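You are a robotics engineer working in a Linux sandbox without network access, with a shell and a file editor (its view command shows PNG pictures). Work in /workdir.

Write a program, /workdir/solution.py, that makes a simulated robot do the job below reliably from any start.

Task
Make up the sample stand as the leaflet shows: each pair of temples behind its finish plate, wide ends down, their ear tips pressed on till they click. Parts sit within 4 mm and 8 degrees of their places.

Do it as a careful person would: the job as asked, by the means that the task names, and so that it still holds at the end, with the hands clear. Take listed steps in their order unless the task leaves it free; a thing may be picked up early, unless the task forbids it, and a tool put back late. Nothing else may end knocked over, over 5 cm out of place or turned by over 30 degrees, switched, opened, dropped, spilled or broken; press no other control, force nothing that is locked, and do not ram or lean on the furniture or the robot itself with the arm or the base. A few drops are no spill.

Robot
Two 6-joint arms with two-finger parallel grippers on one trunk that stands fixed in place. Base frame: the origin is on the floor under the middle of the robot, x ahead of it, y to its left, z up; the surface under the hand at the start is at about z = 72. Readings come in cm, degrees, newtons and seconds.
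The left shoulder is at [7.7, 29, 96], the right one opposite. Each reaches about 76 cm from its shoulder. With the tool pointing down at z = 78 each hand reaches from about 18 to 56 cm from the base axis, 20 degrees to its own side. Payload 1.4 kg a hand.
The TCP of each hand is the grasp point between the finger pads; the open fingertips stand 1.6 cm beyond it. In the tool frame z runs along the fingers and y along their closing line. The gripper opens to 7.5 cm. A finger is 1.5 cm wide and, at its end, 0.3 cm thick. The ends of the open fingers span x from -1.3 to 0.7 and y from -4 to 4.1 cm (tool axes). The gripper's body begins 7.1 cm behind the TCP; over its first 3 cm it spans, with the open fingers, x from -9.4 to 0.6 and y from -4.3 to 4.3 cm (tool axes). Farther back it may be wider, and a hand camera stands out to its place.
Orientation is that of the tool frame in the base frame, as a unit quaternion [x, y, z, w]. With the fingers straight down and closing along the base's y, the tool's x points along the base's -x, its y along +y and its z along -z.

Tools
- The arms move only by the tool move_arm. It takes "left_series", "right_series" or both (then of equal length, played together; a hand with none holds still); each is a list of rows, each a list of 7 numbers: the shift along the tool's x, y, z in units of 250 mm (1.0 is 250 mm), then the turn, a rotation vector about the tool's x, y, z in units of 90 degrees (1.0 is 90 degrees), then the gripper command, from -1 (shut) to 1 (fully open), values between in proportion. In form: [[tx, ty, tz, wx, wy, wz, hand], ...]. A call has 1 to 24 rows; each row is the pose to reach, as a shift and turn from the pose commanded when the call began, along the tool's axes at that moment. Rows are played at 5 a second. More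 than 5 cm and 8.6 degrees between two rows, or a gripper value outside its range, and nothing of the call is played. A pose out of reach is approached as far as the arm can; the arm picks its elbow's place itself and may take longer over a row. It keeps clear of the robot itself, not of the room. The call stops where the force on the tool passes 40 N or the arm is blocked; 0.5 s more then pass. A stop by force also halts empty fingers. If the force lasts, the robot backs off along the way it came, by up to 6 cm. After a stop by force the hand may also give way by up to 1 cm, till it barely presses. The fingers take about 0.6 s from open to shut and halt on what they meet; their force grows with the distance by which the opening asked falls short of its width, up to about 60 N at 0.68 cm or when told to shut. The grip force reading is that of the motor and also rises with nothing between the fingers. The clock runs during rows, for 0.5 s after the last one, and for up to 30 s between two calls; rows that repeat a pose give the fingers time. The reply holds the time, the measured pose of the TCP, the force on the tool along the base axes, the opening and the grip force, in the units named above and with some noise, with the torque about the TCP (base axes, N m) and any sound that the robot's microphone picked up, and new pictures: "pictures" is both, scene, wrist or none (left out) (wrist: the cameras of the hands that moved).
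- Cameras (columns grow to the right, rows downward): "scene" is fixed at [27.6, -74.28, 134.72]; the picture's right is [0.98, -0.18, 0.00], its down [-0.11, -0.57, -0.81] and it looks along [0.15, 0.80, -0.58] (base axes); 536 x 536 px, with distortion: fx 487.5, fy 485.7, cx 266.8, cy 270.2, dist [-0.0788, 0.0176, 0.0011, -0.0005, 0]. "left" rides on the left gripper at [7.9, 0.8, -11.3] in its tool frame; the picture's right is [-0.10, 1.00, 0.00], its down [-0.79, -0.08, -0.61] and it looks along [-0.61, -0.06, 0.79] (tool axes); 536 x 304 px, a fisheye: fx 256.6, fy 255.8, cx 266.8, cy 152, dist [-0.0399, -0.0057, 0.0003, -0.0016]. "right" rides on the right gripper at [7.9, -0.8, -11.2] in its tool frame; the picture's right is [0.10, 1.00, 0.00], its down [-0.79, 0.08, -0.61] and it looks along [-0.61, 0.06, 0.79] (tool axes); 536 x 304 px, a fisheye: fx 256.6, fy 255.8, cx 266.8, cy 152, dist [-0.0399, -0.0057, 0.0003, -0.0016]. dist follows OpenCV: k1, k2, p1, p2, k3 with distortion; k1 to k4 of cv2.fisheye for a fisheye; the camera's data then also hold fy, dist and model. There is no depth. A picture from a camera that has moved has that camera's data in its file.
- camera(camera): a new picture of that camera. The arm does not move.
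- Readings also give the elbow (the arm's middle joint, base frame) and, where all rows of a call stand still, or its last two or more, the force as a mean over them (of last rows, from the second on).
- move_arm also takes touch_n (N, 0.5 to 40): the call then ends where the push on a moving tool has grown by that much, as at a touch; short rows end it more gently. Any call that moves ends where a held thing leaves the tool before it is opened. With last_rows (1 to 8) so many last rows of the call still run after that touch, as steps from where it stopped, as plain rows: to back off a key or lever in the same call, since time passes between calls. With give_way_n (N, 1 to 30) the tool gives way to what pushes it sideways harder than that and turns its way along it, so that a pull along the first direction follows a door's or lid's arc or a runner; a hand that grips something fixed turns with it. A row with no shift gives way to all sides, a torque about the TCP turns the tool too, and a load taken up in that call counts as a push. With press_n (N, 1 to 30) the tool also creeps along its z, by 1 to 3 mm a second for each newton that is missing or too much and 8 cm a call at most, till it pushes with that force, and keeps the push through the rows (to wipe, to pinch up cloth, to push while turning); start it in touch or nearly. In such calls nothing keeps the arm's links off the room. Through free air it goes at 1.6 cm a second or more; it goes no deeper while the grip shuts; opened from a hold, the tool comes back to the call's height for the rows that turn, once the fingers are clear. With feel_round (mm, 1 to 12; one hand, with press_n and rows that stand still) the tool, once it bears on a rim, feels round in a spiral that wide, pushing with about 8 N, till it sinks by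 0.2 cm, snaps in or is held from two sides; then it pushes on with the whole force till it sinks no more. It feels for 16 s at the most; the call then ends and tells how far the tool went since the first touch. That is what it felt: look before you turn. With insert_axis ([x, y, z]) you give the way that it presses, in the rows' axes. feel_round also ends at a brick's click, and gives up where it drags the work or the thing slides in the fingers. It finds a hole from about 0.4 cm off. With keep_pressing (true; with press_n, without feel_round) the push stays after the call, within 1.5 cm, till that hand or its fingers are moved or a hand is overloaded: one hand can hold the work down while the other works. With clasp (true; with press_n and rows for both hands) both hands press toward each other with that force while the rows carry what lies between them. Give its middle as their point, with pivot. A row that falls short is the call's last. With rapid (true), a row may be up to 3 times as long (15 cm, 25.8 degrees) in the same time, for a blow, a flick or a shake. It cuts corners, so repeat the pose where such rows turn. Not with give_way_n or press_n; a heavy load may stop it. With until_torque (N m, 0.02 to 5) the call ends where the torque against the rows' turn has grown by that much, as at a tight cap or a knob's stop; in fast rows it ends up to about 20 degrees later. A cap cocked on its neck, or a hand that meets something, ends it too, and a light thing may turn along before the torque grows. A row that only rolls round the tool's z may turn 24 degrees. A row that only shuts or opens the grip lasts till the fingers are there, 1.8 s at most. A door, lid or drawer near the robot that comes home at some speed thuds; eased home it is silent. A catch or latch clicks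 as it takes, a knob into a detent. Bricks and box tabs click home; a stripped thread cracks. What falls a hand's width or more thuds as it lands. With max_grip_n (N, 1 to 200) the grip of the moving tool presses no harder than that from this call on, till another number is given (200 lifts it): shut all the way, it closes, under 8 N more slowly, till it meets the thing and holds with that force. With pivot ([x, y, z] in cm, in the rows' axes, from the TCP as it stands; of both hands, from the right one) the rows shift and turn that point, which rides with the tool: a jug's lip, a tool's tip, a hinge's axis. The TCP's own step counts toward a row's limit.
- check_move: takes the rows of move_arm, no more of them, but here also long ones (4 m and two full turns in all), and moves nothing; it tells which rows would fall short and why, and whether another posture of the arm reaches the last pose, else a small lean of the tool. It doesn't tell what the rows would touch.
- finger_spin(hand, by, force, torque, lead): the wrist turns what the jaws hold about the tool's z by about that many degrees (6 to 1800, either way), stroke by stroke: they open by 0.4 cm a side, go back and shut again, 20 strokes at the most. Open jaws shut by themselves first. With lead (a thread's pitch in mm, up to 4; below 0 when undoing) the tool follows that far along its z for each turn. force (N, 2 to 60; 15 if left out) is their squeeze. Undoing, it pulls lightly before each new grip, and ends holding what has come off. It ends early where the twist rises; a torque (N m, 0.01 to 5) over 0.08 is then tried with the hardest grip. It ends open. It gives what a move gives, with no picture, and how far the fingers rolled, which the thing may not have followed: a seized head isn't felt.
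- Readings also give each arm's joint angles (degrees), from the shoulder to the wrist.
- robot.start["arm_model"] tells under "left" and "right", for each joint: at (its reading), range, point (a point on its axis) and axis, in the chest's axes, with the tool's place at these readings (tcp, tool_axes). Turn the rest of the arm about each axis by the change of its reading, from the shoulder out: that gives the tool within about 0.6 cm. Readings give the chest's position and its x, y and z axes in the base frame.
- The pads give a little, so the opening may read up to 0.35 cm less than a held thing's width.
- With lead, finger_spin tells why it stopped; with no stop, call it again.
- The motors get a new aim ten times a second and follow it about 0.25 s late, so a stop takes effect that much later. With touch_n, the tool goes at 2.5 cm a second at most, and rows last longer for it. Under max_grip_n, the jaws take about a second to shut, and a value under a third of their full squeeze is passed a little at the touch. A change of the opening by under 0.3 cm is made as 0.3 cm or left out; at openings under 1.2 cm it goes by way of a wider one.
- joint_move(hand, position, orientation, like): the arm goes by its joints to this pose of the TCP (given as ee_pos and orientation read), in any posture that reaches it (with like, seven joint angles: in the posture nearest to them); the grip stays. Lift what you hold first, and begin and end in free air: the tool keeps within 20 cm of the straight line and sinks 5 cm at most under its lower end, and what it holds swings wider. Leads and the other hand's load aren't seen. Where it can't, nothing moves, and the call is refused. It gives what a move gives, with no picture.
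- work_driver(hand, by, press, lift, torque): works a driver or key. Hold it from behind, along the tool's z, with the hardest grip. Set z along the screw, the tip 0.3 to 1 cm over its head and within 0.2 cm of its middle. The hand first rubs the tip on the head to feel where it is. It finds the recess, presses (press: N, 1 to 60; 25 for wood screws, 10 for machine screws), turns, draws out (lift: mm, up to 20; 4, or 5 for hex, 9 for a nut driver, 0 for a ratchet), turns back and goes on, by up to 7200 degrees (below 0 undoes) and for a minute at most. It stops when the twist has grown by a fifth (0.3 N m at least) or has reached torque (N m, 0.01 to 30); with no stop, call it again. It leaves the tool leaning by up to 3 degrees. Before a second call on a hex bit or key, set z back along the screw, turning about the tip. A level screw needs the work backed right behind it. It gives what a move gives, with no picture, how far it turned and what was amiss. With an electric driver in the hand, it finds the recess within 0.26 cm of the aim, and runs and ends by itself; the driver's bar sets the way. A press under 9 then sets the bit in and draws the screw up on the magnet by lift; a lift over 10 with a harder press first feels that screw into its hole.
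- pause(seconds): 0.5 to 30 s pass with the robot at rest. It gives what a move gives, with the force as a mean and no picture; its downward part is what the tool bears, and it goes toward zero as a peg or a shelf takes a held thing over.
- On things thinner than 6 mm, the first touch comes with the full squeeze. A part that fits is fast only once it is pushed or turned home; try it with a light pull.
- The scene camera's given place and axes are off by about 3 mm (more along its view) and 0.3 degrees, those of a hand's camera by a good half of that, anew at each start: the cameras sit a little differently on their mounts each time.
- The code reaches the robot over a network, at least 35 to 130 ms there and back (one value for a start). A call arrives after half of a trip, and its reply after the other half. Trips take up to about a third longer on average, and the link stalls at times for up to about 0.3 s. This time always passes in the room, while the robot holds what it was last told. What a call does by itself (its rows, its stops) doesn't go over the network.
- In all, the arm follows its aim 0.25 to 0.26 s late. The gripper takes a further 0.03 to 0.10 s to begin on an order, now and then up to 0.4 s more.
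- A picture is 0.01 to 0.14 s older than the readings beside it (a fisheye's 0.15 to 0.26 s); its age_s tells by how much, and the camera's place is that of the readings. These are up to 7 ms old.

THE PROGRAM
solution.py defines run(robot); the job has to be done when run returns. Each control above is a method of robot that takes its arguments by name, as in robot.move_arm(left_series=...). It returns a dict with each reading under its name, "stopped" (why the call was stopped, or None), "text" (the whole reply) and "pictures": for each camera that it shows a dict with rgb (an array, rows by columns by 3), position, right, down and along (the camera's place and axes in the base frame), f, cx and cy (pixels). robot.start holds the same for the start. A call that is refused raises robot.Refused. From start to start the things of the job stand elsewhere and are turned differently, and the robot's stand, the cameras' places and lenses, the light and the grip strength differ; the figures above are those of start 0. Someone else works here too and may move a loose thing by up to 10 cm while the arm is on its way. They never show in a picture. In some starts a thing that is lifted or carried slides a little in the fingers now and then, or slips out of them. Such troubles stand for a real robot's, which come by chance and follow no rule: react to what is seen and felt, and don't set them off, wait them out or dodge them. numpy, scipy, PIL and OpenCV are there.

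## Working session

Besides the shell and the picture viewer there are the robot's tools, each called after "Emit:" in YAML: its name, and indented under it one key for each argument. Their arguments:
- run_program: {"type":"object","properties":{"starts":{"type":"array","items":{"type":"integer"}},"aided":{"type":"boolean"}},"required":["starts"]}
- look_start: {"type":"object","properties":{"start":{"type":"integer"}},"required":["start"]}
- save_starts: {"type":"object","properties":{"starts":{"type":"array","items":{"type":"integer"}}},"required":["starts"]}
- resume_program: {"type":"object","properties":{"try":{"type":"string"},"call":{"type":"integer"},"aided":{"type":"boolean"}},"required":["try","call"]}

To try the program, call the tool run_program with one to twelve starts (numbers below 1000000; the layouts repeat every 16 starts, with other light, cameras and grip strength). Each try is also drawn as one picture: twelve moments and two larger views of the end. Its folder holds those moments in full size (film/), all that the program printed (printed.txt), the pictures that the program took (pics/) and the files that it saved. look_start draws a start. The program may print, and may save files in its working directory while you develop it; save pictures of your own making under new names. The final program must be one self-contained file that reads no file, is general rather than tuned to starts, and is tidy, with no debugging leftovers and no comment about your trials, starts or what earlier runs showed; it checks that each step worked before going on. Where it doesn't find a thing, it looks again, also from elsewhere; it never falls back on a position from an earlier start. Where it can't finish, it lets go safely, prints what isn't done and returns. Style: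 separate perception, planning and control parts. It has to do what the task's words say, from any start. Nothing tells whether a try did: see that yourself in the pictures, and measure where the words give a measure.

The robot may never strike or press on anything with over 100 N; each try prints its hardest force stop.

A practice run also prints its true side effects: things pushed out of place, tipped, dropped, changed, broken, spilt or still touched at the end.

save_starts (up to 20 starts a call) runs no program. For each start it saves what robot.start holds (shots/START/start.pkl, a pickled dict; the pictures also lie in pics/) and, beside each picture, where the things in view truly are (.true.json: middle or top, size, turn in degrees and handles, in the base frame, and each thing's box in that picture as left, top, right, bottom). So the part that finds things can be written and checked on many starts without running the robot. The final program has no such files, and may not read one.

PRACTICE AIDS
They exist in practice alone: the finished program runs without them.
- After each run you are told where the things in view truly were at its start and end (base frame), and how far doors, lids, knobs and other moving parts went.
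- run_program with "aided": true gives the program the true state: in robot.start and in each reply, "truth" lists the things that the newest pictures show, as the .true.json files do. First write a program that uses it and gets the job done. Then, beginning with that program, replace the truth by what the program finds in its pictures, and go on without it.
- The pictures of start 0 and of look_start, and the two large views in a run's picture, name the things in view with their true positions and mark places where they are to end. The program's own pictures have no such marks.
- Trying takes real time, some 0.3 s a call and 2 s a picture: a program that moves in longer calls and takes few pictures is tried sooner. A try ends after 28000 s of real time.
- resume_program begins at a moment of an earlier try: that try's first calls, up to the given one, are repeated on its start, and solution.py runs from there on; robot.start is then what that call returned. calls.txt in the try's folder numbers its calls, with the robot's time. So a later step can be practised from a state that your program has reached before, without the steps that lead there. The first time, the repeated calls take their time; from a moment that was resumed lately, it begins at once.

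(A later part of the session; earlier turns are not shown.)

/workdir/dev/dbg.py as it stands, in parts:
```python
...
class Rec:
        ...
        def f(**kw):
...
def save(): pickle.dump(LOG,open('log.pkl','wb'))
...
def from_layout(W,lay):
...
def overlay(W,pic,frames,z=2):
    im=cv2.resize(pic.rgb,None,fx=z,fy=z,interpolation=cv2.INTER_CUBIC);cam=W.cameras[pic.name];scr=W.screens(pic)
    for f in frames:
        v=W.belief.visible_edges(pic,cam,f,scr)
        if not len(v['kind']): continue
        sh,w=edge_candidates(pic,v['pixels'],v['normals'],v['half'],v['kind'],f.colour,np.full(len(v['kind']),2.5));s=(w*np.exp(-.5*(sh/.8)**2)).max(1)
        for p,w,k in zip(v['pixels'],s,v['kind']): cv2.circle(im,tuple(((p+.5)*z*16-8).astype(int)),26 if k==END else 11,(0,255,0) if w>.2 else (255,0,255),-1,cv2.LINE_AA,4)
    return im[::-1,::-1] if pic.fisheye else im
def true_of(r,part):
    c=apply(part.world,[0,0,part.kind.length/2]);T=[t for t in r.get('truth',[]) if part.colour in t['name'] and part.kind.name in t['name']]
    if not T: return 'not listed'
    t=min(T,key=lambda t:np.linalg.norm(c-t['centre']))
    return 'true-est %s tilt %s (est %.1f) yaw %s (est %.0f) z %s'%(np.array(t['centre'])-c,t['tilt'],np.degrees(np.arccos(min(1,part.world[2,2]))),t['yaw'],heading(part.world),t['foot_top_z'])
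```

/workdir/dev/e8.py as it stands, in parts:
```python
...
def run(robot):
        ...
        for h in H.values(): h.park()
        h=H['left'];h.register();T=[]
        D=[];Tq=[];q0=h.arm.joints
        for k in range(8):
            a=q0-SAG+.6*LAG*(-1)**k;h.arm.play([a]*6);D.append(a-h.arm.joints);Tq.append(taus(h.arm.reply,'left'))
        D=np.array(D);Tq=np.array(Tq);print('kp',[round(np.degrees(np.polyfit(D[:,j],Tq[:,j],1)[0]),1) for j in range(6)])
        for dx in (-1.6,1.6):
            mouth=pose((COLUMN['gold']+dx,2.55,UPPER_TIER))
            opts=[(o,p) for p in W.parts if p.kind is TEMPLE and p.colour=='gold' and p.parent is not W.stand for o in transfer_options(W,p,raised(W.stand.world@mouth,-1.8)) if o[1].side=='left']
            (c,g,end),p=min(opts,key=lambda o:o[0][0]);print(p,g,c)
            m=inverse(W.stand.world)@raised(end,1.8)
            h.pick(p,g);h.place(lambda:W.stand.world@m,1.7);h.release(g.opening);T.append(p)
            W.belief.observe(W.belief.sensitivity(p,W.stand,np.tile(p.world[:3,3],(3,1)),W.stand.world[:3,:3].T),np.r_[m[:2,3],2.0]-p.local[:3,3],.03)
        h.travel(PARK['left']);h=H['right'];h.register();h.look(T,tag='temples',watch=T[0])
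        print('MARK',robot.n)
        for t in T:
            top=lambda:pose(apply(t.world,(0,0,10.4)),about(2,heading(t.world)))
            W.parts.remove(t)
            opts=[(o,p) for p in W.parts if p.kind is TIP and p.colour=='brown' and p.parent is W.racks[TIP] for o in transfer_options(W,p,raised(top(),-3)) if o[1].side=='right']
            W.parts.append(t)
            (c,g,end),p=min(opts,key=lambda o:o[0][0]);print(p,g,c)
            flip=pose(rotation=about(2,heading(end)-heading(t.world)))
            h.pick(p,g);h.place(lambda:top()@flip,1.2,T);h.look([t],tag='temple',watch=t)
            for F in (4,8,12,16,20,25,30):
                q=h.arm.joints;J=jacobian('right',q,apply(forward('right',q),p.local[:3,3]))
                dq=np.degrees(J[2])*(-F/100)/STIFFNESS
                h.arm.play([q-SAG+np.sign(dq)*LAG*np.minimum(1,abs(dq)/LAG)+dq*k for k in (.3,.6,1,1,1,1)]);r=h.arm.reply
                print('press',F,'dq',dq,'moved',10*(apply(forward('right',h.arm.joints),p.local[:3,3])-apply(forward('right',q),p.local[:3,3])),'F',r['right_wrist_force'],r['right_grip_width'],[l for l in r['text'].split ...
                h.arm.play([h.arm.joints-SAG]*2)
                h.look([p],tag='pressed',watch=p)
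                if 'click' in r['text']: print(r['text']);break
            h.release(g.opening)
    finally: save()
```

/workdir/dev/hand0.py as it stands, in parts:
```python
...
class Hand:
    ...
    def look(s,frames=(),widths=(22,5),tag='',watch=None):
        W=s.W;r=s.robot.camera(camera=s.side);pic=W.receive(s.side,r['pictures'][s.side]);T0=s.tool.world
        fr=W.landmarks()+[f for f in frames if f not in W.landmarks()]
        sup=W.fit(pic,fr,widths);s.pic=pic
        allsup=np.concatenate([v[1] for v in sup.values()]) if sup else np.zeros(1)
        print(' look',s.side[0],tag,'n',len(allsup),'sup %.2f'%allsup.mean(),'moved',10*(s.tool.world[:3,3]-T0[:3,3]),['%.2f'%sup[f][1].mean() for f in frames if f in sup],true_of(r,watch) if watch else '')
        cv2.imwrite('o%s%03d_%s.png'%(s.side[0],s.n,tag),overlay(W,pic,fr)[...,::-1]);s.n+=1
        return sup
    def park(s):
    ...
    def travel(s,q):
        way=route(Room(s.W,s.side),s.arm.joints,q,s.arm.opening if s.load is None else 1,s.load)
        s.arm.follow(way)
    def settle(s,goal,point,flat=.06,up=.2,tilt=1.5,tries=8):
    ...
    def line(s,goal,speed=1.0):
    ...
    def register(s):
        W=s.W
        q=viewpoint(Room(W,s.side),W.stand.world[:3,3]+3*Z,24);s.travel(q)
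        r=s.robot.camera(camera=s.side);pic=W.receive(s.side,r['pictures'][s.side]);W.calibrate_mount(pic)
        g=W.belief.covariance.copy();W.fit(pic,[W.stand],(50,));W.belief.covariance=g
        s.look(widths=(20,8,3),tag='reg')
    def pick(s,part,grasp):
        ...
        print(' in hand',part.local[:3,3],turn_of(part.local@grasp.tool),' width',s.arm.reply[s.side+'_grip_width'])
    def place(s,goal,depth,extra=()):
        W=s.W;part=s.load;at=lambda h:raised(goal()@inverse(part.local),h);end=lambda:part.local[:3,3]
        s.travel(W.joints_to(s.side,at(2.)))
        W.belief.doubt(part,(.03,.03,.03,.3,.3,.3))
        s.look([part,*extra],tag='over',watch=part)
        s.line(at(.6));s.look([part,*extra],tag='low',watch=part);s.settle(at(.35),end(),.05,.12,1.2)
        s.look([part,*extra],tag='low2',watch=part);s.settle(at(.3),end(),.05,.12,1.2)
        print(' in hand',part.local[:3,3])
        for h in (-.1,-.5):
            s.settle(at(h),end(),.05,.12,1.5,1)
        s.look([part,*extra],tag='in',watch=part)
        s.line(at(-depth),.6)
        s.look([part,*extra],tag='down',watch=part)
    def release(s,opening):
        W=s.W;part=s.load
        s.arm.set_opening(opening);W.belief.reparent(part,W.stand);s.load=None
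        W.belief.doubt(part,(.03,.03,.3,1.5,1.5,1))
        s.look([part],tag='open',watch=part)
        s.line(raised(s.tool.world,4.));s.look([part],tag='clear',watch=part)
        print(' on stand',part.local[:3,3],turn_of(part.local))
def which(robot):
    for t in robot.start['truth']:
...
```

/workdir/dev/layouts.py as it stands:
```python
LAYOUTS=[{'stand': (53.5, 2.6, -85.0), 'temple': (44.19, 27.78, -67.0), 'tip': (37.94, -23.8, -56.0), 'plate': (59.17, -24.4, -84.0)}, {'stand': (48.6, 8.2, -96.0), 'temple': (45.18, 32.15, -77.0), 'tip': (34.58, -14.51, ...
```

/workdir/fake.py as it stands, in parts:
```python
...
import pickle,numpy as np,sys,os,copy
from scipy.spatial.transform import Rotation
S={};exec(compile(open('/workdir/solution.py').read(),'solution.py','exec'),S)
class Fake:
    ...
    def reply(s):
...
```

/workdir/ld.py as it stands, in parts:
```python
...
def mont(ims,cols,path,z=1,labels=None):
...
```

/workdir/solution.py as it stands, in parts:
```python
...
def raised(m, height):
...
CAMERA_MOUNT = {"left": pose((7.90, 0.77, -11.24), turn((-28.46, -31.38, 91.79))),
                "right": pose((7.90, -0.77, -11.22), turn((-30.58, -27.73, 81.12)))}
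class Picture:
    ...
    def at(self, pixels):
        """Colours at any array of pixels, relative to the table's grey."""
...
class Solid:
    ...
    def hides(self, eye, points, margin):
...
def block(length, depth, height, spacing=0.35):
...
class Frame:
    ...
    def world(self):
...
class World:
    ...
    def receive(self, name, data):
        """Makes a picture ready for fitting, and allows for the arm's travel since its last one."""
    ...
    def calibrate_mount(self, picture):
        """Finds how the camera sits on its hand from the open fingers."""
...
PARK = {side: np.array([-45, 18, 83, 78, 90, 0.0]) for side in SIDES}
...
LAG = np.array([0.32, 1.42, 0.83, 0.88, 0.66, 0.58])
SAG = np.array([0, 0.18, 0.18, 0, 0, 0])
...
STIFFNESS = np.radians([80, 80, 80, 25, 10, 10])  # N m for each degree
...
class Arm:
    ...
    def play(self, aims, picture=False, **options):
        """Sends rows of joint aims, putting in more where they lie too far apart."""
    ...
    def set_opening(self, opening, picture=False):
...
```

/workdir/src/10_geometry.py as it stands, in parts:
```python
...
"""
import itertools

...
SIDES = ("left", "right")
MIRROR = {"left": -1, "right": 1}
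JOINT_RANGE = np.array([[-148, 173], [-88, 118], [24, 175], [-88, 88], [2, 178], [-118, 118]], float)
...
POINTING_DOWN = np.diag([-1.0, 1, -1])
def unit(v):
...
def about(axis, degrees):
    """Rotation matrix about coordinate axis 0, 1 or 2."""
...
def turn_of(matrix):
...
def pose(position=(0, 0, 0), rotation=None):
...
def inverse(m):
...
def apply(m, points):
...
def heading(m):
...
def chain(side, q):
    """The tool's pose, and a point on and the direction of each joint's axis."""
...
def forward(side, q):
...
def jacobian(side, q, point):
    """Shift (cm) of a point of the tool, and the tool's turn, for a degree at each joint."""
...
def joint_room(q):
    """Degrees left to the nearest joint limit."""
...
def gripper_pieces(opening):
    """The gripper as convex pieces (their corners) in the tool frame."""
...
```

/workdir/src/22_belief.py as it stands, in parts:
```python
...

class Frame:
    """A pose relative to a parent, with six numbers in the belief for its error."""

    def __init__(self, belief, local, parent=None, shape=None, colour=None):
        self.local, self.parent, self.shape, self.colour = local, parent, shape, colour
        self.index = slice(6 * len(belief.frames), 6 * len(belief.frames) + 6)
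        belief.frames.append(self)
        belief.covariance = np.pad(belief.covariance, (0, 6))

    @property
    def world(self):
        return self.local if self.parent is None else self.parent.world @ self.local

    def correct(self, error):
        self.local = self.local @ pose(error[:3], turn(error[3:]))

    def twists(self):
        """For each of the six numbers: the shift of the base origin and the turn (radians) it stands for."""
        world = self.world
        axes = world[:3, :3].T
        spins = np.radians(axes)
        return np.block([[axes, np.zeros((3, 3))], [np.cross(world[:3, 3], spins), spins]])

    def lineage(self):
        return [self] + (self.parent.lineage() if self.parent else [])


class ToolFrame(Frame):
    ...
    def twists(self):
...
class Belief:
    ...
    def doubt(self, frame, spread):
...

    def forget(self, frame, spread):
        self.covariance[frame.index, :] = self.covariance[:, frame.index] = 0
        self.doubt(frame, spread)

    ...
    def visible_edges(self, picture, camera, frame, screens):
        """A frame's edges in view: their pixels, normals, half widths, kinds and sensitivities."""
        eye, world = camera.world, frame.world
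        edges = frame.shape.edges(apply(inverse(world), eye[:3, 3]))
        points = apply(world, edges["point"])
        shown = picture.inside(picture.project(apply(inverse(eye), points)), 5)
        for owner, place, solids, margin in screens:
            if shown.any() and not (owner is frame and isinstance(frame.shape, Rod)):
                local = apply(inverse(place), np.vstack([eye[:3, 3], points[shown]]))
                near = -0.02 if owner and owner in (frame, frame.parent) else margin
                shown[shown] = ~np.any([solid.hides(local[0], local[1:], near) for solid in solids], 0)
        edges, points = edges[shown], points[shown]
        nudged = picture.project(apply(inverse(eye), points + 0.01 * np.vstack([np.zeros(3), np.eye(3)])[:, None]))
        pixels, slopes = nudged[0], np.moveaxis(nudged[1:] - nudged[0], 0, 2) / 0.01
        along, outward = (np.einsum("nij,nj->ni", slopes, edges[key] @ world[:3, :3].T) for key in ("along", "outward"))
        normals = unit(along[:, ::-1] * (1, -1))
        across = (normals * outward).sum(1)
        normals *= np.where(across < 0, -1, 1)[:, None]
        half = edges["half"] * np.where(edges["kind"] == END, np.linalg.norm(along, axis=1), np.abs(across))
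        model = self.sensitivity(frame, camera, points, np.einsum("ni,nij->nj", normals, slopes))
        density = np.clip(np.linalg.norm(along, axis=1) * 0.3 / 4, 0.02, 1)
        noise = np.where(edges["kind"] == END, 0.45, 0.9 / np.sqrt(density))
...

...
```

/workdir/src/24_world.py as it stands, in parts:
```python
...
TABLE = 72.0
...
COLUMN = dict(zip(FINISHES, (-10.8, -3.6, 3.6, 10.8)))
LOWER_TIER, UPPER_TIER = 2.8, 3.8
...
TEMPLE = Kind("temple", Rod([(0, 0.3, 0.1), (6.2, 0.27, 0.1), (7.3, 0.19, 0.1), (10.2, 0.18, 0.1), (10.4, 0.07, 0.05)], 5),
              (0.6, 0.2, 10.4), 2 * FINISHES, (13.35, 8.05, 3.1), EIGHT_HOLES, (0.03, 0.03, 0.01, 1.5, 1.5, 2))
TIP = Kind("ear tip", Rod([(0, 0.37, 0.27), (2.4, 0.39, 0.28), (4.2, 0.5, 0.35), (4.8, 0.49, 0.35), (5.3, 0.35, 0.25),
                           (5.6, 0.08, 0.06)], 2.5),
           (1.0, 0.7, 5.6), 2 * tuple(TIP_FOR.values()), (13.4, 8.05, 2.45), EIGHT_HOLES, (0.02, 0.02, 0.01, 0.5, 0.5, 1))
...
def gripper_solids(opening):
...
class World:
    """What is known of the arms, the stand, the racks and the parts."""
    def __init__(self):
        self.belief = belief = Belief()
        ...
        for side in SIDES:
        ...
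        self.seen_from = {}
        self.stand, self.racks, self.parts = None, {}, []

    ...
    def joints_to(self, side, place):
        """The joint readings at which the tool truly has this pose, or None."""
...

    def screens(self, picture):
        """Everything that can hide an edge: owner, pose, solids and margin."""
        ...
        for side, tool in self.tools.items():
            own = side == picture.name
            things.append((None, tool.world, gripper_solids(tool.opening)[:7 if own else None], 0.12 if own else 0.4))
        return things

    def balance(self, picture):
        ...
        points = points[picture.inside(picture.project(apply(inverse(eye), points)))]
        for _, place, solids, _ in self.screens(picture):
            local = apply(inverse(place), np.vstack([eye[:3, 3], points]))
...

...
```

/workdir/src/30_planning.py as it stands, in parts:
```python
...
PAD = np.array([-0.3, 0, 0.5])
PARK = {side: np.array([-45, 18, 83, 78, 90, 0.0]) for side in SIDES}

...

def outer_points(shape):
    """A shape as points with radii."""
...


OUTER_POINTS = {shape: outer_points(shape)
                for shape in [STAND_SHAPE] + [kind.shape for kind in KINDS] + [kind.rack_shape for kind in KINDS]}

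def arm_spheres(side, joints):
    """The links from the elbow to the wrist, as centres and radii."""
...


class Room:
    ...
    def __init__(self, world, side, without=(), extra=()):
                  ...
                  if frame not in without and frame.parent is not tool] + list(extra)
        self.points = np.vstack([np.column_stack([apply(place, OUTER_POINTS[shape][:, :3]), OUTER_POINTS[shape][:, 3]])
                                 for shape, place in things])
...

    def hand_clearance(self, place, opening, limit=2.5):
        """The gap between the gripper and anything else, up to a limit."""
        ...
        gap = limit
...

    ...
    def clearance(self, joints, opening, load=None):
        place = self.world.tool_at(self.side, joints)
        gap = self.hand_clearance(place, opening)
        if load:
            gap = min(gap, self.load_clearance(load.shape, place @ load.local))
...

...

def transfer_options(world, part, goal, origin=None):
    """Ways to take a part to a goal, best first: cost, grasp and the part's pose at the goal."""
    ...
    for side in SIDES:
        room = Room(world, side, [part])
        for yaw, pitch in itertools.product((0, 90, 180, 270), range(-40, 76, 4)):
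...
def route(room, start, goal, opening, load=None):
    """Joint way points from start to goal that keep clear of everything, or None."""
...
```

```bash
cd /workdir && python - <<'EOF'
s=open('dev/e8.py').read()
s=s.replace("h.travel(PARK['left']);h=H['right'];h.register();h.look(T,tag='temples',watch=T[0])","h.register();h.look(T,tag='temples',watch=T[0])")
s=s.replace("if o[1].side=='right']","if o[1].side=='left']").replace("'right',","'left',").replace("right_","left_")
open('dev/e8.py','w').write(s)
s=open('dev/hand0.py').read()
s=s.replace("pic=W.receive(s.side,r['pictures'][s.side]);W.calibrate_mount(pic)","pic=W.receive(s.side,r['pictures'][s.side])\n        if s.n==0: W.calibrate_mount(pic)")
open('dev/hand0.py','w').write(s)
EOF
cat src/*.py dev/dbg.py dev/layouts.py dev/hand0.py dev/e8.py > solution.py; time python fake.py 3 | grep -v "^ "
```

```text
kp [np.float64(0.0), np.float64(0.0), np.float64(0.0), np.float64(0.0), np.float64(0.0), np.float64(0.0)]
gold temple left hand, yaw 90, pitch 24 1.18275425977426
gold temple left hand, yaw 90, pitch 28 1.3933732672913257
MARK 86
brown ear tip left hand, yaw 90, pitch 36 1.9621954246101283
press 4 dq [-0.    1.38  0.99  0.98 -0.34  0.  ] moved [-13.43   3.69 -18.24] F [0, 0, 0] 0.3 [] []
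press 8 dq [-0.    2.67  1.87  1.67 -0.71  0.05] moved [-27.47   5.07 -33.07] F [0, 0, 0] 0.3 [] []
press 12 dq [-0.    3.77  2.48  1.68 -0.97  0.16] moved [-38.23   7.13 -39.81] F [0, 0, 0] 0.3 [] []
press 16 dq [-0.    4.58  2.7   0.79 -1.05  0.34] moved [-42.2    7.79 -39.7 ] F [0, 0, 0] 0.3 [] []
press 20 dq [-0.    5.12  2.54 -0.85 -0.92  0.56] moved [-39.89   7.14 -36.87] F [0, 0, 0] 0.3 [] []
press 25 dq [-0.    5.68  2.16 -3.01 -0.6   0.81] moved [-32.95   6.3  -36.36] F [0, 0, 0] 0.3 [] []
press 30 dq [-0.    6.09  1.53 -5.23 -0.22  1.1 ] moved [-23.13   5.19 -37.44] F [0, 0, 0] 0.3 [] []
brown ear tip left hand, yaw 90, pitch 52 2.743543481350324
press 4 dq [-0.    1.4   1.07  1.46 -0.6  -0.  ] moved [-15.42   4.18 -22.1 ] F [0, 0, 0] 0.3 [] []
press 8 dq [-0.    2.71  2.02  2.62 -1.23  0.07] moved [-31.9    8.18 -39.08] F [0, 0, 0] 0.3 [] []
press 12 dq [-0.    3.78  2.66  3.07 -1.85  0.26] moved [-46.29  11.61 -45.39] F [0, 0, 0] 0.3 [] []
press 16 dq [-0.    4.49  2.84  2.5  -2.25  0.57] moved [-53.34  12.12 -41.47] F [0, 0, 0] 0.3 [] []
press 20 dq [-0.    4.84  2.53  0.97 -2.13  0.84] moved [-49.66  10.67 -33.04] F [0, 0, 0] 0.3 [] []
press 25 dq [-0.    5.16  1.97 -1.11 -1.58  1.1 ] moved [-39.58   8.32 -27.58] F [0, 0, 0] 0.3 [] []
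press 30 dq [-0.    5.33  1.15 -3.32 -0.74  1.33] moved [-25.32   5.45 -25.66] F [0, 0, 0] 0.3 [] []
real	0m17.530s
user	0m32.116s
sys	0m0.358s
```

```bash
cd /workdir && python - <<'EOF'
s=open('dev/e8.py').read()
s=s.replace("            for F in (4,","""            base=h.tool.world
            for k in range(1,9):
                h.line(raised(base,-.5*k),.5);print(h.arm.reply['text'][-150:] if 'click' in h.arm.reply['text'] else '',end='')
                if h.tool.world[2,3]-base[2,3]+.5*k>.45: break
            h.look([p],tag='blocked',watch=p)
            for F in (4,""")
open('dev/e8.py','w').write(s)
EOF
cat src/*.py dev/dbg.py dev/layouts.py dev/hand0.py dev/e8.py > solution.py; time python fake.py 3 | grep -v "^ " | tail -2
```

```text
press 25 dq [-0.    5.04  1.57 -0.85 -1.59  1.05] moved [-39.63   8.36 -25.08] F [0, 0, 0] 0.3 [] []
press 30 dq [-0.    5.19  0.71 -2.94 -0.76  1.25] moved [-23.77   4.85 -23.35] F [0, 0, 0] 0.3 [] []
real	0m18.160s
user	0m33.258s
sys	0m0.324s
```

Emit:
run_program:
  starts: [3]
  aided: true

```text
start 3: the program crashed; ended at 208 s after 170 calls; force stops 1, the hardest at 40 N; side effects: ts stand is still touched; ts tip is still touched; ts temple is still touched; picture: runs/015_start3/film.png
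truly, at the start (base frame, cm): sample stand middle [52.1, 5.8, 73.9], turned -90.0 degrees; gold finish plate middle [56.8, -17.2, 74.8], turned -114.0 degrees; gold temple middle [51.2, 33.4, 78.4], turned -85.0 degrees; gold temple middle [47.5, 29.9, 78.4], turned -85.0 degrees; nickel finish plate middle [53.1, -15.5, 74.8], turned -114.0 degrees; nickel temple middle [47.4, 36.3, 78.4], turned -85.0 degrees; nickel temple middle [51.8, 27.0, 78.4], turned -85.0 degrees; copper finish plate middle [54.5, -22.1, 74.8], turned -114.0 degrees; copper temple middle [47.8, 26.7, 78.4], turned -85.0 degrees; copper temple middle [51.0, 36.6, 78.4], turned -85.0 degrees; black finish plate middle [50.9, -20.4, 74.8], turned -114.0 degrees; black temple middle [51.5, 30.2, 78.4], turned -85.0 degrees; black temple middle [47.6, 33.1, 78.4], turned -85.0 degrees; brown ear tip middle [39.0, -17.2, 76.0], turned -98.0 degrees; brown ear tip middle [42.5, -21.0, 76.0], turned -98.0 degrees; blue ear tip middle [43.4, -14.6, 76.0], turned -98.0 degrees
truly, at the end (base frame, cm): sample stand middle [52.1, 5.8, 73.9], turned -90.0 degrees; gold finish plate middle [56.8, -17.2, 74.8], turned -114.0 degrees; gold temple middle [54.5, 15.0, 79.2], turned -89.0 degrees; gold temple middle [55.0, 18.2, 79.2], turned -90.0 degrees; nickel finish plate middle [53.1, -15.5, 74.8], turned -114.0 degrees; nickel temple middle [47.4, 36.3, 78.4], turned -85.0 degrees; nickel temple middle [51.7, 27.0, 78.4], turned -85.0 degrees; copper finish plate middle [54.5, -22.1, 74.8], turned -114.0 degrees; copper temple middle [47.8, 26.7, 78.4], turned -85.0 degrees; copper temple middle [51.0, 36.6, 78.4], turned -85.0 degrees; black finish plate middle [50.9, -20.4, 74.8], turned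 -114.0 degrees; black temple middle [51.5, 30.2, 78.4], turned -85.0 degrees; black temple middle [47.6, 33.1, 78.4], turned -85.0 degrees; brown ear tip middle [51.7, 19.0, 76.6], turned -91.0 degrees; brown ear tip middle [42.5, -21.0, 76.0], turned -98.0 degrees; blue ear tip middle [43.4, -14.6, 76.0], turned -98.0 degrees
0.  ] F [0.3, 0.6, -0.9]
 line miss mm [0.22 0.17 0.85] rot [ 0.01 -0.01  0.05] F [-1.1, -1.2, 0.4]
 line miss mm [-0.89 -0.02 -1.06] rot [ 0.08  0.11 -0.02] F [-0.3, -0.3, -0.5]
 line miss mm [0.71 0.13 1.69] rot [-0.01 -0.1   0.06] F [-1.7, -0.1, -0.1]
 look l blocked n 376 sup 0.55 moved [ 0.35 -0.23  0.85] ['0.41'] true-est [-0.06  0.01 -0.03] tilt 0 (est 0.4) yaw -90.0 (est -89) z [79.1, 84.7]
press 4 dq [-0.    1.37  0.97  1.08 -0.4   0.02] moved [-19.32   3.67 -19.93] F [-1.1, 0.3, 2.3] 0.87 [] []
 look l pressed n 549 sup 0.53 moved [-0.23 -0.1   0.53] ['0.63'] true-est [-0.    0.05 -0.04] tilt 4 (est 4.2) yaw -91.0 (est -90) z [77.2, 82.9]
press 8 dq [-0.    2.62  1.8   1.84 -0.76  0.07] moved [-25.85   4.26 -26.46] F [-1.1, -0.3, 5.4] 0.87 [] []
 look l pressed n 728 sup 0.51 moved [-0.18 -0.1   0.89] ['0.70'] true-est [ 0.19  0.04 -0.18] tilt 8 (est 9.1) yaw -91.0 (est -90) z [74.8, 80.5]
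press 12 dq [-0.    3.71  2.43  2.12 -1.01  0.14] moved [-2.22 -0.98 -3.69] F [1.2, -0.8, 16.8] 0.87 [] []
 look l pressed n 728 sup 0.51 moved [0.06 0.29 0.29] ['0.71'] true-est [ 0.18  0.04 -0.18] tilt 8 (est 9.0) yaw -91.0 (est -90) z [74.8, 80.5]
press 16 dq [-0.    4.95  3.24  2.84 -1.34  0.18] moved [-0.25 -1.34 -4.66] F [0.8, -0.8, 18.5] 0.87 [] []
 look l pressed n 716 sup 0.50 moved [-0.16  0.38  0.26] ['0.60'] true-est [ 0.05  0.06 -0.15] tilt 11 (est 8.1) yaw -91.0 (est -90) z [74.8, 80.4]
press 20 dq [-0.    6.24  4.09  3.77 -1.66  0.2 ] moved [ 12.89  -2.58 -11.31] F [2.6, -0.2, 15.2] 0.88 [] []
 look l pressed n 576 sup 0.45 moved [ 0.31  1.57 -0.47] ['0.19'] true-est [-0.67  0.03  0.3 ] tilt 33 (est 4.2) yaw -91.0 (est -89) z [74.8, 79.9]
Traceback (most recent call last):
  File "solution.py", line 1189, in run
    h.arm.play([q-SAG+np.sign(dq)*LAG*np.minimum(1,abs(dq)/LAG)+dq*k for k in (.3,.6,1,1,1,1)]);r=h.arm.reply
    ~~~~~~~~~~^^^^^^^^^^^^^^^^^^^^^^^^^^^^^^^^^^^^^^^^^^^^^^^^^^^^^^^^^^^^^^^^^^^^^^^^^^^^^^^^^
  File "solution.py", line 977, in play
    raise Trouble(f"the {self.side} arm was stopped: {self.reply['stopped']}")
<run_path>.Trouble: the left arm was stopped: stopped in row 7 (left hand): the force on the tool passed its limit at 40 N (the readings are from after the stop); the commanded pose is now the measured one
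```

```bash
cd /workdir && (grep kp runs/015_start3/printed.txt; grep "on stand" runs/015_start3/printed.txt; sed -n '/MARK/,$p' runs/015_start3/printed.txt | head -50) | cut -c1-230
```

```text
kp [np.float64(27.1), np.float64(-53.7), np.float64(-7.6), np.float64(-33.0), np.float64(-8.3), np.float64(-7.1)]
 on stand [-12.36   2.66   1.78] [ 2.71 -0.12  0.1 ]
 on stand [-9.2   2.72  2.02] [ 1.95  0.14 -0.01]
MARK 95
brown ear tip left hand, yaw 90, pitch 36 1.9378921053775613
 look l hover n 846 sup 0.50 moved [-6.28 -2.46 -1.71] ['0.83', '0.81', '0.81', '0.77', '0.87', '0.86', '0.83', '0.83'] true-est [0.01 0.21 0.  ] tilt 0 (est 0.2) yaw -98.0 (est -98) z [73.2, 78.8]
 line miss mm [ 0.63 -0.98  2.36] rot [-0.46 -0.08 -0.01] F [0.7, -2.8, -0.1]
 look l low n 810 sup 0.49 moved [ 2.18  1.48 -0.22] ['0.77', '0.73', '0.78', '0.75', '0.91', '0.74', '0.83', '0.89'] true-est [ 0.03  0.23 -0.  ] tilt 0 (est 0.4) yaw -98.0 (est -98) z [73.2, 78.8]
 settle 2 steps e 0.9 miss mm [-0.07 -0.88  1.38] rot [-0.01 -0.65 -0.04]
 line miss mm [-0.72 -0.99  3.13] rot [-0.32 -0.19 -0.16] F [-3.1, 5.1, -0.7]
 look l at n 723 sup 0.50 moved [-0.32 -0.13 -0.12] ['0.75'] true-est [0.03 0.24 0.  ] tilt 0 (est 0.3) yaw -98.0 (est -98) z [73.2, 78.8]
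 settle 8 steps e 1.2 miss mm [-0.14 -0.33 -0.5 ] rot [-0.2  -0.71 -1.13]
 look l at2 n 709 sup 0.50 moved [ 0.49  0.52 -0.69] ['0.73'] true-est [0.07 0.26 0.  ] tilt 0 (est 0.3) yaw -98.0 (est -98) z [73.2, 78.8]
 width 0.87 56.1
 look l shut n 667 sup 0.52 moved [-0.36  0.    0.07] ['0.67'] true-est [0.09 0.28 0.  ] tilt 1 (est 0.5) yaw -99.0 (est -98) z [73.2, 78.8]
 in hand [ 2.49 -0.07  4.19] [ 0.07  0.83 -1.34] plan [ 2.53 -0.    4.4 ]
 line miss mm [-0.82  1.52 -3.5 ] rot [ 0.29  0.23 -0.01] F [4.6, -8.4, 0.4]
 look l lifted n 831 sup 0.53 moved [-0.58  0.53  0.03] ['0.75'] true-est [ 0.22  0.23 -0.01] tilt 1 (est 0.2) yaw -99.0 (est -98) z [76.8, 82.4]
 in hand [ 2.55 -0.06  4.21] [-0.    0.22 -1.28]  width 0.87
 look l over n 303 sup 0.61 moved [0.87 0.77 0.52] ['0.44', '0.80', '0.78'] true-est [-0.11  0.02 -0.06] tilt 1 (est 0.7) yaw -90.0 (est -89) z [86.4, 92.0]
 line miss mm [0.18 0.59 0.37] rot [ 0.    0.25 -0.01] F [3.9, -1.0, 0.1]
 look l low n 349 sup 0.61 moved [ 0.35 -0.85 -0.  ] ['0.46', '0.72', '0.78'] true-est [-0.13  0.11 -0.03] tilt 0 (est 0.2) yaw -91.0 (est -90) z [84.9, 90.5]
 settle 8 steps e 1.1 miss mm [-0.1  -0.37  0.78] rot [-0.1   0.62 -0.57]
 look l low2 n 380 sup 0.61 moved [-0.06 -0.89 -0.13] ['0.47', '0.74', '0.78'] true-est [-0.2   0.08 -0.04] tilt 0 (est 0.5) yaw -91.0 (est -90) z [84.7, 90.3]
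 settle 8 steps e 1.4 miss mm [ 0.11 -0.09  1.65] rot [-0.    0.48  0.27]
 in hand [ 2.56 -0.05  4.22]
 settle 1 steps e 1.8 miss mm [-0.42 -0.13 -1.78] rot [0.13 1.08 0.27]
 settle 1 steps e 1.0 miss mm [ 0.14 -0.04  0.16] rot [0.21 1.08 0.19]
 look l in n 356 sup 0.62 moved [ 0.11 -0.08  0.39] ['0.49', '0.73', '0.74'] true-est [-0.15  0.08  0.03] tilt 1 (est 1.1) yaw -90.0 (est -89) z [83.9, 89.5]
 line miss mm [-1.05  0.63 -2.25] rot [ 0.28  0.51 -0.04] F [0.8, -0.5, -1.0]
 look l down n 377 sup 0.60 moved [-0.04 -0.08 -0.57] ['0.46', '0.67', '0.77'] true-est [-0.18  0.09 -0.03] tilt 0 (est 0.6) yaw -90.0 (est -89) z [82.8, 88.4]
 look l temple n 319 sup 0.60 moved [-0.02  0.02  0.11] ['0.66'] true-est [0.11 0.05 0.1 ] tilt 2 (est 2.9) yaw -90.0 (est -89) z [74.0, 84.4]
 line miss mm [-0.02 -0.51  1.76] rot [-0.03 -0.17 -0.02] F [-5.4, 1.9, -1.3]
 line miss mm [-0.88 -0.19  0.39] rot [ 0.1   0.23 -0.03] F [2.8, -1.1, 0.3]
 line miss mm [-0.69  0.82  0.7 ] rot [ 0.03 -0.12  0.02] F [-3.2, 0.3, -0.4]
 line miss mm [ 1.78 -0.36  3.11] rot [-0.13 -0.61  0.03] F [3.4, -1.4, 0.3]
 line miss mm [-1.23  0.29 -0.86] rot [ 0.08  0.1  -0.  ] F [0.3, 0.6, -0.9]
 line miss mm [0.22 0.17 0.85] rot [ 0.01 -0.01  0.05] F [-1.1, -1.2, 0.4]
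 line miss mm [-0.89 -0.02 -1.06] rot [ 0.08  0.11 -0.02] F [-0.3, -0.3, -0.5]
 line miss mm [0.71 0.13 1.69] rot [-0.01 -0.1   0.06] F [-1.7, -0.1, -0.1]
 look l blocked n 376 sup 0.55 moved [ 0.35 -0.23  0.85] ['0.41'] true-est [-0.06  0.01 -0.03] tilt 0 (est 0.4) yaw -90.0 (est -89) z [79.1, 84.7]
press 4 dq [-0.    1.37  0.97  1.08 -0.4   0.02] moved [-19.32   3.67 -19.93] F [-1.1, 0.3, 2.3] 0.87 [] []
 look l pressed n 549 sup 0.53 moved [-0.23 -0.1   0.53] ['0.63'] true-est [-0.    0.05 -0.04] tilt 4 (est 4.2) yaw -91.0 (est -90) z [77.2, 82.9]
press 8 dq [-0.    2.62  1.8   1.84 -0.76  0.07] moved [-25.85   4.26 -26.46] F [-1.1, -0.3, 5.4] 0.87 [] []
 look l pressed n 728 sup 0.51 moved [-0.18 -0.1   0.89] ['0.70'] true-est [ 0.19  0.04 -0.18] tilt 8 (est 9.1) yaw -91.0 (est -90) z [74.8, 80.5]
press 12 dq [-0.    3.71  2.43  2.12 -1.01  0.14] moved [-2.22 -0.98 -3.69] F [1.2, -0.8, 16.8] 0.87 [] []
 look l pressed n 728 sup 0.51 moved [0.06 0.29 0.29] ['0.71'] true-est [ 0.18  0.04 -0.18] tilt 8 (est 9.0) yaw -91.0 (est -90) z [74.8, 80.5]
press 16 dq [-0.    4.95  3.24  2.84 -1.34  0.18] moved [-0.25 -1.34 -4.66] F [0.8, -0.8, 18.5] 0.87 [] []
 look l pressed n 716 sup 0.50 moved [-0.16  0.38  0.26] ['0.60'] true-est [ 0.05  0.06 -0.15] tilt 11 (est 8.1) yaw -91.0 (est -90) z [74.8, 80.4]
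press 20 dq [-0.    6.24  4.09  3.77 -1.66  0.2 ] moved [ 12.89  -2.58 -11.31] F [2.6, -0.2, 15.2] 0.88 [] []
 look l pressed n 576 sup 0.45 moved [ 0.31  1.57 -0.47] ['0.19'] true-est [-0.67  0.03  0.3 ] tilt 33 (est 4.2) yaw -91.0 (est -89) z [74.8, 79.9]
Traceback (most recent call last):
```

```bash
cd /workdir && ls runs/015_start3/*.png | xargs -n1 basename | tail -24| tr '\n' ' ' && python - <<'EOF'
from ld import *
fs=['ol033_shut','ol037_low2','ol039_down','ol041_blocked']
import glob
fs=[sorted(glob.glob(f'runs/015_start3/*_{t}.png'))[-1] for t in ('shut','low2','down','blocked')]
mont([cv2.imread(f)[140:608,300:800,::-1] for f in fs],2,'a.png',1,[f[-14:] for f in fs])
EOF
```

```text
ol023_in.png ol024_down.png ol025_open.png ol026_clear.png ol027_reg.png ol028_temples.png ol029_hover.png ol030_low.png ol031_at.png ol032_at2.png ol033_shut.png ol034_lifted.png ol035_over.png ol036_low.png ol037_low2.png ol038_in.png ol039_down.png ol040_temple.png ol041_blocked.png ol042_pressed.png ol043_pressed.png ol044_pressed.png ol045_pressed.png ol046_pressed.png 
```

View /workdir/v/a.png

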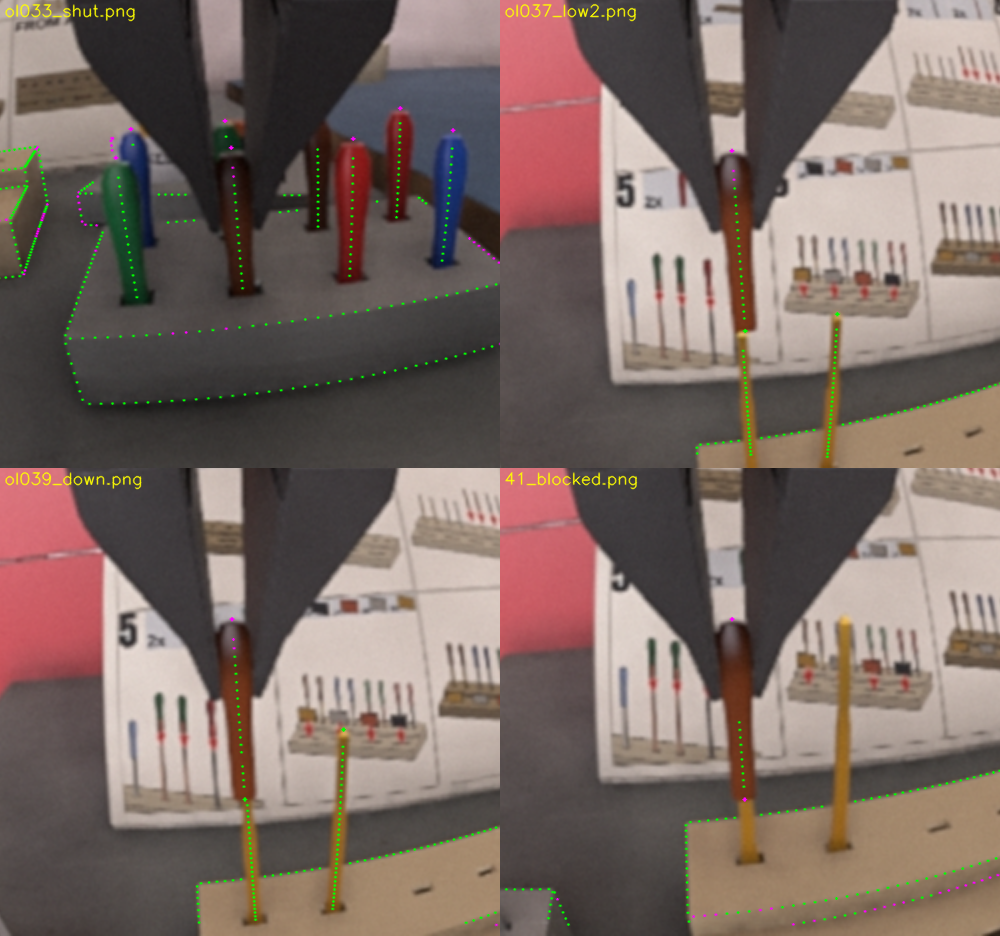

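```bash
cd /workdir
python - <<'EOF'
s=open('src/30_planning.py').read()
a=s.index('def arm_spheres');b=s.index('    def hand_clearance')
s=s[:a]+'''def link_spheres(world, side, joints):
    """The links from the elbow to the wrist, as centres and radii."""
    tool = world.tools[side]
    points = apply(tool.parent.world, chain(side, joints + tool.offsets)[1])
    centres = np.vstack([np.linspace(points[2], points[3], 7), points[4]])
    return np.column_stack([centres, np.full(len(centres), 4.2)])


class Room:
    """The obstacles for one arm; with alone, the other arm is taken to be out of the way."""

    def __init__(self, world, side, without=(), alone=False):
        self.world, self.side = world, side
        things = [(frame.shape, frame.world) for frame in world.fixtures + world.parts + world.scenery
                  if frame not in without and frame.parent is not world.tools[side]]
        self.points = np.vstack([np.column_stack([apply(place, outer_points(shape)[:, :3]), outer_points(shape)[:, 3]])
                                 for shape, place in things] + [np.zeros((0, 4))])
        self.solids = [(solid, inverse(place)) for shape, place in things for solid in shape.solids]
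        if not alone:
            other = world.tools[OTHER[side]]
            hand = apply(other.world, np.vstack(gripper_pieces(other.opening)))
            spheres = np.vstack([link_spheres(world, other.side, other.joints), np.pad(hand, ((0, 0), (0, 1)))])
            self.points = np.vstack([self.points, spheres + (0, 0, 0, ARM_MARGIN)])
            self.solids += [(solid, inverse(other.world)) for solid in gripper_solids(other.opening)]

'''+s[b:]
s=s.replace('''        gap = self.hand_clearance(place, opening)
        if load:''','''        links = link_spheres(self.world, self.side, joints)
        gaps = cdist(links[:, :3], self.points[:, :3]) - links[:, 3:] - self.points[:, 3]
        gap = min(self.hand_clearance(place, opening), np.min(gaps, initial=np.inf), (links[:, 2] - links[:, 3]).min() - TABLE)
        if load:''')
a=s.index('OUTER_POINTS = {');b=s.index('def link_spheres')
s=s[:a].rstrip()+'\n\n\n'+s[b:]
s=s.replace('OUTER_POINTS[shape]','outer_points(shape)').replace('def outer_points(shape)','@functools.cache\ndef outer_points(shape)')
s=s.replace('room = Room(world, side, [part])','room = Room(world, side, [part, *without], alone=True)').replace('def transfer_options(world, part, goal, origin=None)','def transfer_options(world, part, goal, origin=None, without=())')
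s=s.replace('PARK = {','ARM_MARGIN = 2.5\nPARK = {')
s+='''

def vantage(room, points, subjects, rival):
    """Joint angles from which the hand's camera sees points clear of all but the subjects, or None.

    The view should cross the one from the rival eye, so that the two together tell depth.
    """
    world, target = room.world, points.mean(0)
    options = []
    for azimuth, elevation, distance in itertools.product(range(-180, 180, 6), (18, 28, 38, 50), (21, 26, 32, 39)):
        rotation = about(2, azimuth) @ about(1, elevation - 62) @ POINTING_DOWN
        sight = rotation @ about(1, -28) @ Z
        eye = target - distance * sight
        joints = world.joints_to(room.side, pose(eye - rotation @ CAMERA_MOUNT[room.side][:3, 3], rotation))
        if joint_room(joints) > 5:
            crossing = abs(np.cross(unit(sight * (1, 1, 0)), unit((target - rival) * (1, 1, 0)))[2])
            travel = np.abs(joints - world.tools[room.side].joints).max()
            options.append((distance / 25 / (crossing + 0.01) + elevation / 150 + travel / 250, eye, joints))
    screens = [(inverse(place), solids, owner) for owner, place, solids, _ in world.screens(room.side)
               if owner not in subjects and owner is not world.tools[room.side]]

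    def hidden(eye):
        beyond = points + 8 * unit(points - eye)
        return sum(np.any([solid.hides(apply(back, eye), apply(back, beyond if slim else points), 0.25 * slim)
                           for solid in solids], 0)
                   for back, solids, owner in screens for slim in [isinstance(owner.shape, Rod)]).astype(bool).mean()

    best, least = None, np.inf
    for cost, eye, joints in sorted(options, key=lambda option: option[0]):
        if cost >= least:
            break
        if room.clearance(joints, 7.5) > 2.4:
            cost += 4 * hidden(eye)
            if cost < least:
                best, least = joints, cost
    return best
'''
open('src/30_planning.py','w').write(s)
s=open('src/10_geometry.py').read()
s=s.replace('import itertools','import functools\nimport itertools').replace('from scipy.spatial.transform','from scipy.spatial.distance import cdist\nfrom scipy.spatial.transform').replace('MIRROR = {','OTHER = {"left": "right", "right": "left"}\nMIRROR = {')
open('src/10_geometry.py','w').write(s)
s=open('src/24_world.py').read()
s=s.replace('self.stand, self.racks, self.parts = None, {}, []','self.stand, self.racks, self.parts, self.scenery = None, {}, [], []')
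s=s.replace('def screens(self, picture)','def screens(self, camera)').replace('own = side == picture.name','own = side == camera').replace('self.screens(picture)','self.screens(picture.name)').replace('things.append((None, tool.world','things.append((tool, tool.world')
open('src/24_world.py','w').write(s)
s=open('src/22_belief.py').read()
s=s.replace("near = -0.02 if owner and owner in (frame, frame.parent) else margin","near = -0.02 if owner in (frame, frame.parent) else margin")
s=s.replace('''    def forget(self''','''    def doubt_about(self, frame, place, spread):
        """Allows for shifts along and turns about the axes of another pose."""
        model = np.linalg.solve(twists_at(frame.world).T, twists_at(place).T) * spread
        self.covariance[frame.index, frame.index] += model @ model.T

    def forget(self''')
a=s.index('    def twists(self):');b=s.index('    def lineage')
s=s[:a]+'''    def twists(self):
        return twists_at(self.world)

'''+s[b:]
s=s.replace('''class Frame:''','''def twists_at(place):
    """For a shift along and a turn about each axis of a pose: the shift of the base origin and the turn (radians)."""
    axes = place[:3, :3].T
    spins = np.radians(axes)
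    return np.block([[axes, np.zeros((3, 3))], [np.cross(place[:3, 3], spins), spins]])


class Frame:''',1)
open('src/22_belief.py','w').write(s)
s=open('dev/dbg.py').read()
s=s.replace('W.screens(pic)','W.screens(pic.name)')
a=s.index('def true_of')
s=s[:a]+'''def true_of(r,part,W=None):
    c=apply(part.world,[0,0,part.kind.length/2]);T=[t for t in r.get('truth',[]) if part.colour in t['name'] and part.kind.name in t['name']]
    if not T: return 'not listed'
    t=min(T,key=lambda t:np.linalg.norm(c-t['centre']));S=[t for t in r['truth'] if t['name']=='sample stand']
    if S and W: c=c+np.array(S[0]['centre'])-W.stand.world[:3,3]-1.9*Z
    return 'true-est %s tilt %s (%.1f) yaw %s (%.0f) z %s'%(np.array(t['centre'])-c,t['tilt'],np.degrees(np.arccos(min(1,part.world[2,2]))),t['yaw'],heading(part.world),t['foot_top_z'][0])
'''
open('dev/dbg.py','w').write(s)
s=open('dev/hand0.py').read()
s=s.replace("true_of(r,watch)","true_of(r,watch,W)")
a=s.index('    def place(');b=s.index('    def release')
s=s[:a]+'''    def place(s,goal,depth,extra=()):
        W=s.W;part=s.load;at=lambda h:raised(goal()@inverse(part.local),h);end=lambda:part.local[:3,3];o=s.other
        s.travel(W.joints_to(s.side,at(2.)))
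        W.belief.doubt_about(part,s.tool.world@pose(PAD),(.2,.03,.2,.5,3,1))
        s.look([part,*extra],tag='over',watch=part)
        p=goal()[:3,3];pts=p+np.outer(np.linspace(-2.5,3,8) if extra else np.linspace(.2,3,6),Z)
        q=vantage(Room(W,o.side),pts,[part,*extra[:1]],W.cameras[s.side].world[:3,3]);o.travel(q)
        def both(tag):
            for t in extra[:1]: W.belief.doubt(t,(0,0,0,.5,.5,0))
            W.belief.doubt_about(part,s.tool.world@pose(PAD),(.02,.01,.02,.1,.3,.1))
            o.look([part,*extra],tag=tag,watch=extra[0] if extra else part);s.look([part,*extra],tag=tag,watch=part)
            print('  rel mm',10*(part.world[:3,3]-goal()[:3,3]),'in hand',part.local[:3,3])
        both('over')
        s.line(at(.6));s.settle(at(.4),end(),.08,.15,1.5)
        both('low');s.settle(at(.3),end(),.05,.12,1.5);both('low2')
        for h in (-.1,-.5):
            s.settle(at(h),end(),.05,.12,1.5,1)
        both('in');s.both=both
        s.line(at(-depth),.6)
        both('down')
'''+s[b:]
s=s.replace("way=route(Room(s.W,s.side),s.arm.joints,q,s.arm.opening if s.load is None else 1,s.load)","""op=s.arm.opening if s.load is None else 1
        if Room(s.W,s.side).clearance(q,op,s.load)<Room(s.W,s.side,alone=True).clearance(q,op,s.load)-.01: s.other.travel(PARK[s.other.side])
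        way=route(Room(s.W,s.side),s.arm.joints,q,op,s.load)""")
s=s.replace("        W=s.W\n        q=viewpoint","        W=s.W;s.arm.set_opening(7.5)\n        q=viewpoint")
open('dev/hand0.py','w').write(s)
EOF
cat > dev/e8.py <<'EOF'
def run(robot):
    robot=Rec(robot);W=World();H={h:Hand(robot,W,h) for h in SIDES}
    for h in SIDES: H[h].other=H[OTHER[h]]
    try:
        from_layout(W,LAYOUTS[which(robot)])
        for h in H.values(): h.park()
        H['right'].register();H['right'].travel(PARK['right'])
        h=H['left'];h.register();T=[]
        for dx in (-1.6,1.6):
            mouth=pose((COLUMN['gold']+dx,2.55,UPPER_TIER))
            opts=[(o,p) for p in W.parts if p.kind is TEMPLE and p.colour=='gold' and p.parent is not W.stand for o in transfer_options(W,p,raised(W.stand.world@mouth,-1.8)) if o[1].side=='left']
            (c,g,end),p=min(opts,key=lambda o:o[0][0]);print(p,g,c)
            m=inverse(W.stand.world)@raised(end,1.8)
            h.pick(p,g);h.place(lambda:W.stand.world@m,1.7);h.release(g.opening);T.append(p);h.other.look([p],tag='clear',watch=p);print(' on stand',p.local[:3,3],turn_of(p.local))
        print('MARK',robot.n)
        for t in T:
            top=lambda:pose(apply(t.world,(0,0,10.4)),about(2,heading(t.world)))
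            opts=[(o,p) for p in W.parts if p.kind is TIP and p.colour=='brown' and p.parent is W.racks[TIP] for o in transfer_options(W,p,raised(top(),-3),without=[t]) if o[1].side=='left']
            (c,g,end),p=min(opts,key=lambda o:o[0][0]);print(p,g,c)
            flip=pose(rotation=about(2,heading(end)-heading(t.world)))
            h.pick(p,g);h.place(lambda:top()@flip,1.2,[t]+[u for u in T if u is not t])
            base=h.tool.world
            for k in range(1,8):
                h.line(raised(base,-.5*k),.5);print(h.arm.reply['text'][-150:] if 'click' in h.arm.reply['text'] else '',end='')
                if h.tool.world[2,3]-base[2,3]+.5*k>.45: break
            h.both('blocked')
            for F in (4,8,12,16,20,25,30) if k<7 else ():
                q=h.arm.joints;J=jacobian('left',q,apply(forward('left',q),p.local[:3,3]))
                dq=np.degrees(J[2])*(-F/100)/STIFFNESS
                h.arm.play([q-SAG+np.sign(dq)*LAG*np.minimum(1,abs(dq)/LAG)+dq*k for k in (.3,.6,1,1,1,1)]);r=h.arm.reply
                print('press',F,'dq',dq,'moved',10*(apply(forward('left',h.arm.joints),p.local[:3,3])-apply(forward('left',q),p.local[:3,3])),'F',r['left_wrist_force'],r['left_grip_width'],[k for k in r if 'ound' in k])
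                h.arm.play([h.arm.joints-SAG]*2)
                h.both('pressed')
                if 'click' in r['text']: print(r['text']);break
            h.release(g.opening)
    finally: save()
EOF
cat src/*.py dev/dbg.py dev/layouts.py dev/hand0.py dev/e8.py > solution.py; time python fake.py 3 | grep -v "^ " | tail
```

```text
gold temple left hand, yaw 90, pitch 24 1.182754259774249
gold temple left hand, yaw 90, pitch 28 1.3801266462083255
MARK 94
brown ear tip left hand, yaw 90, pitch 36 1.96445574647505
brown ear tip left hand, yaw 90, pitch 52 2.8236896255340027
real	0m19.461s
user	0m35.277s
sys	0m0.334s
```

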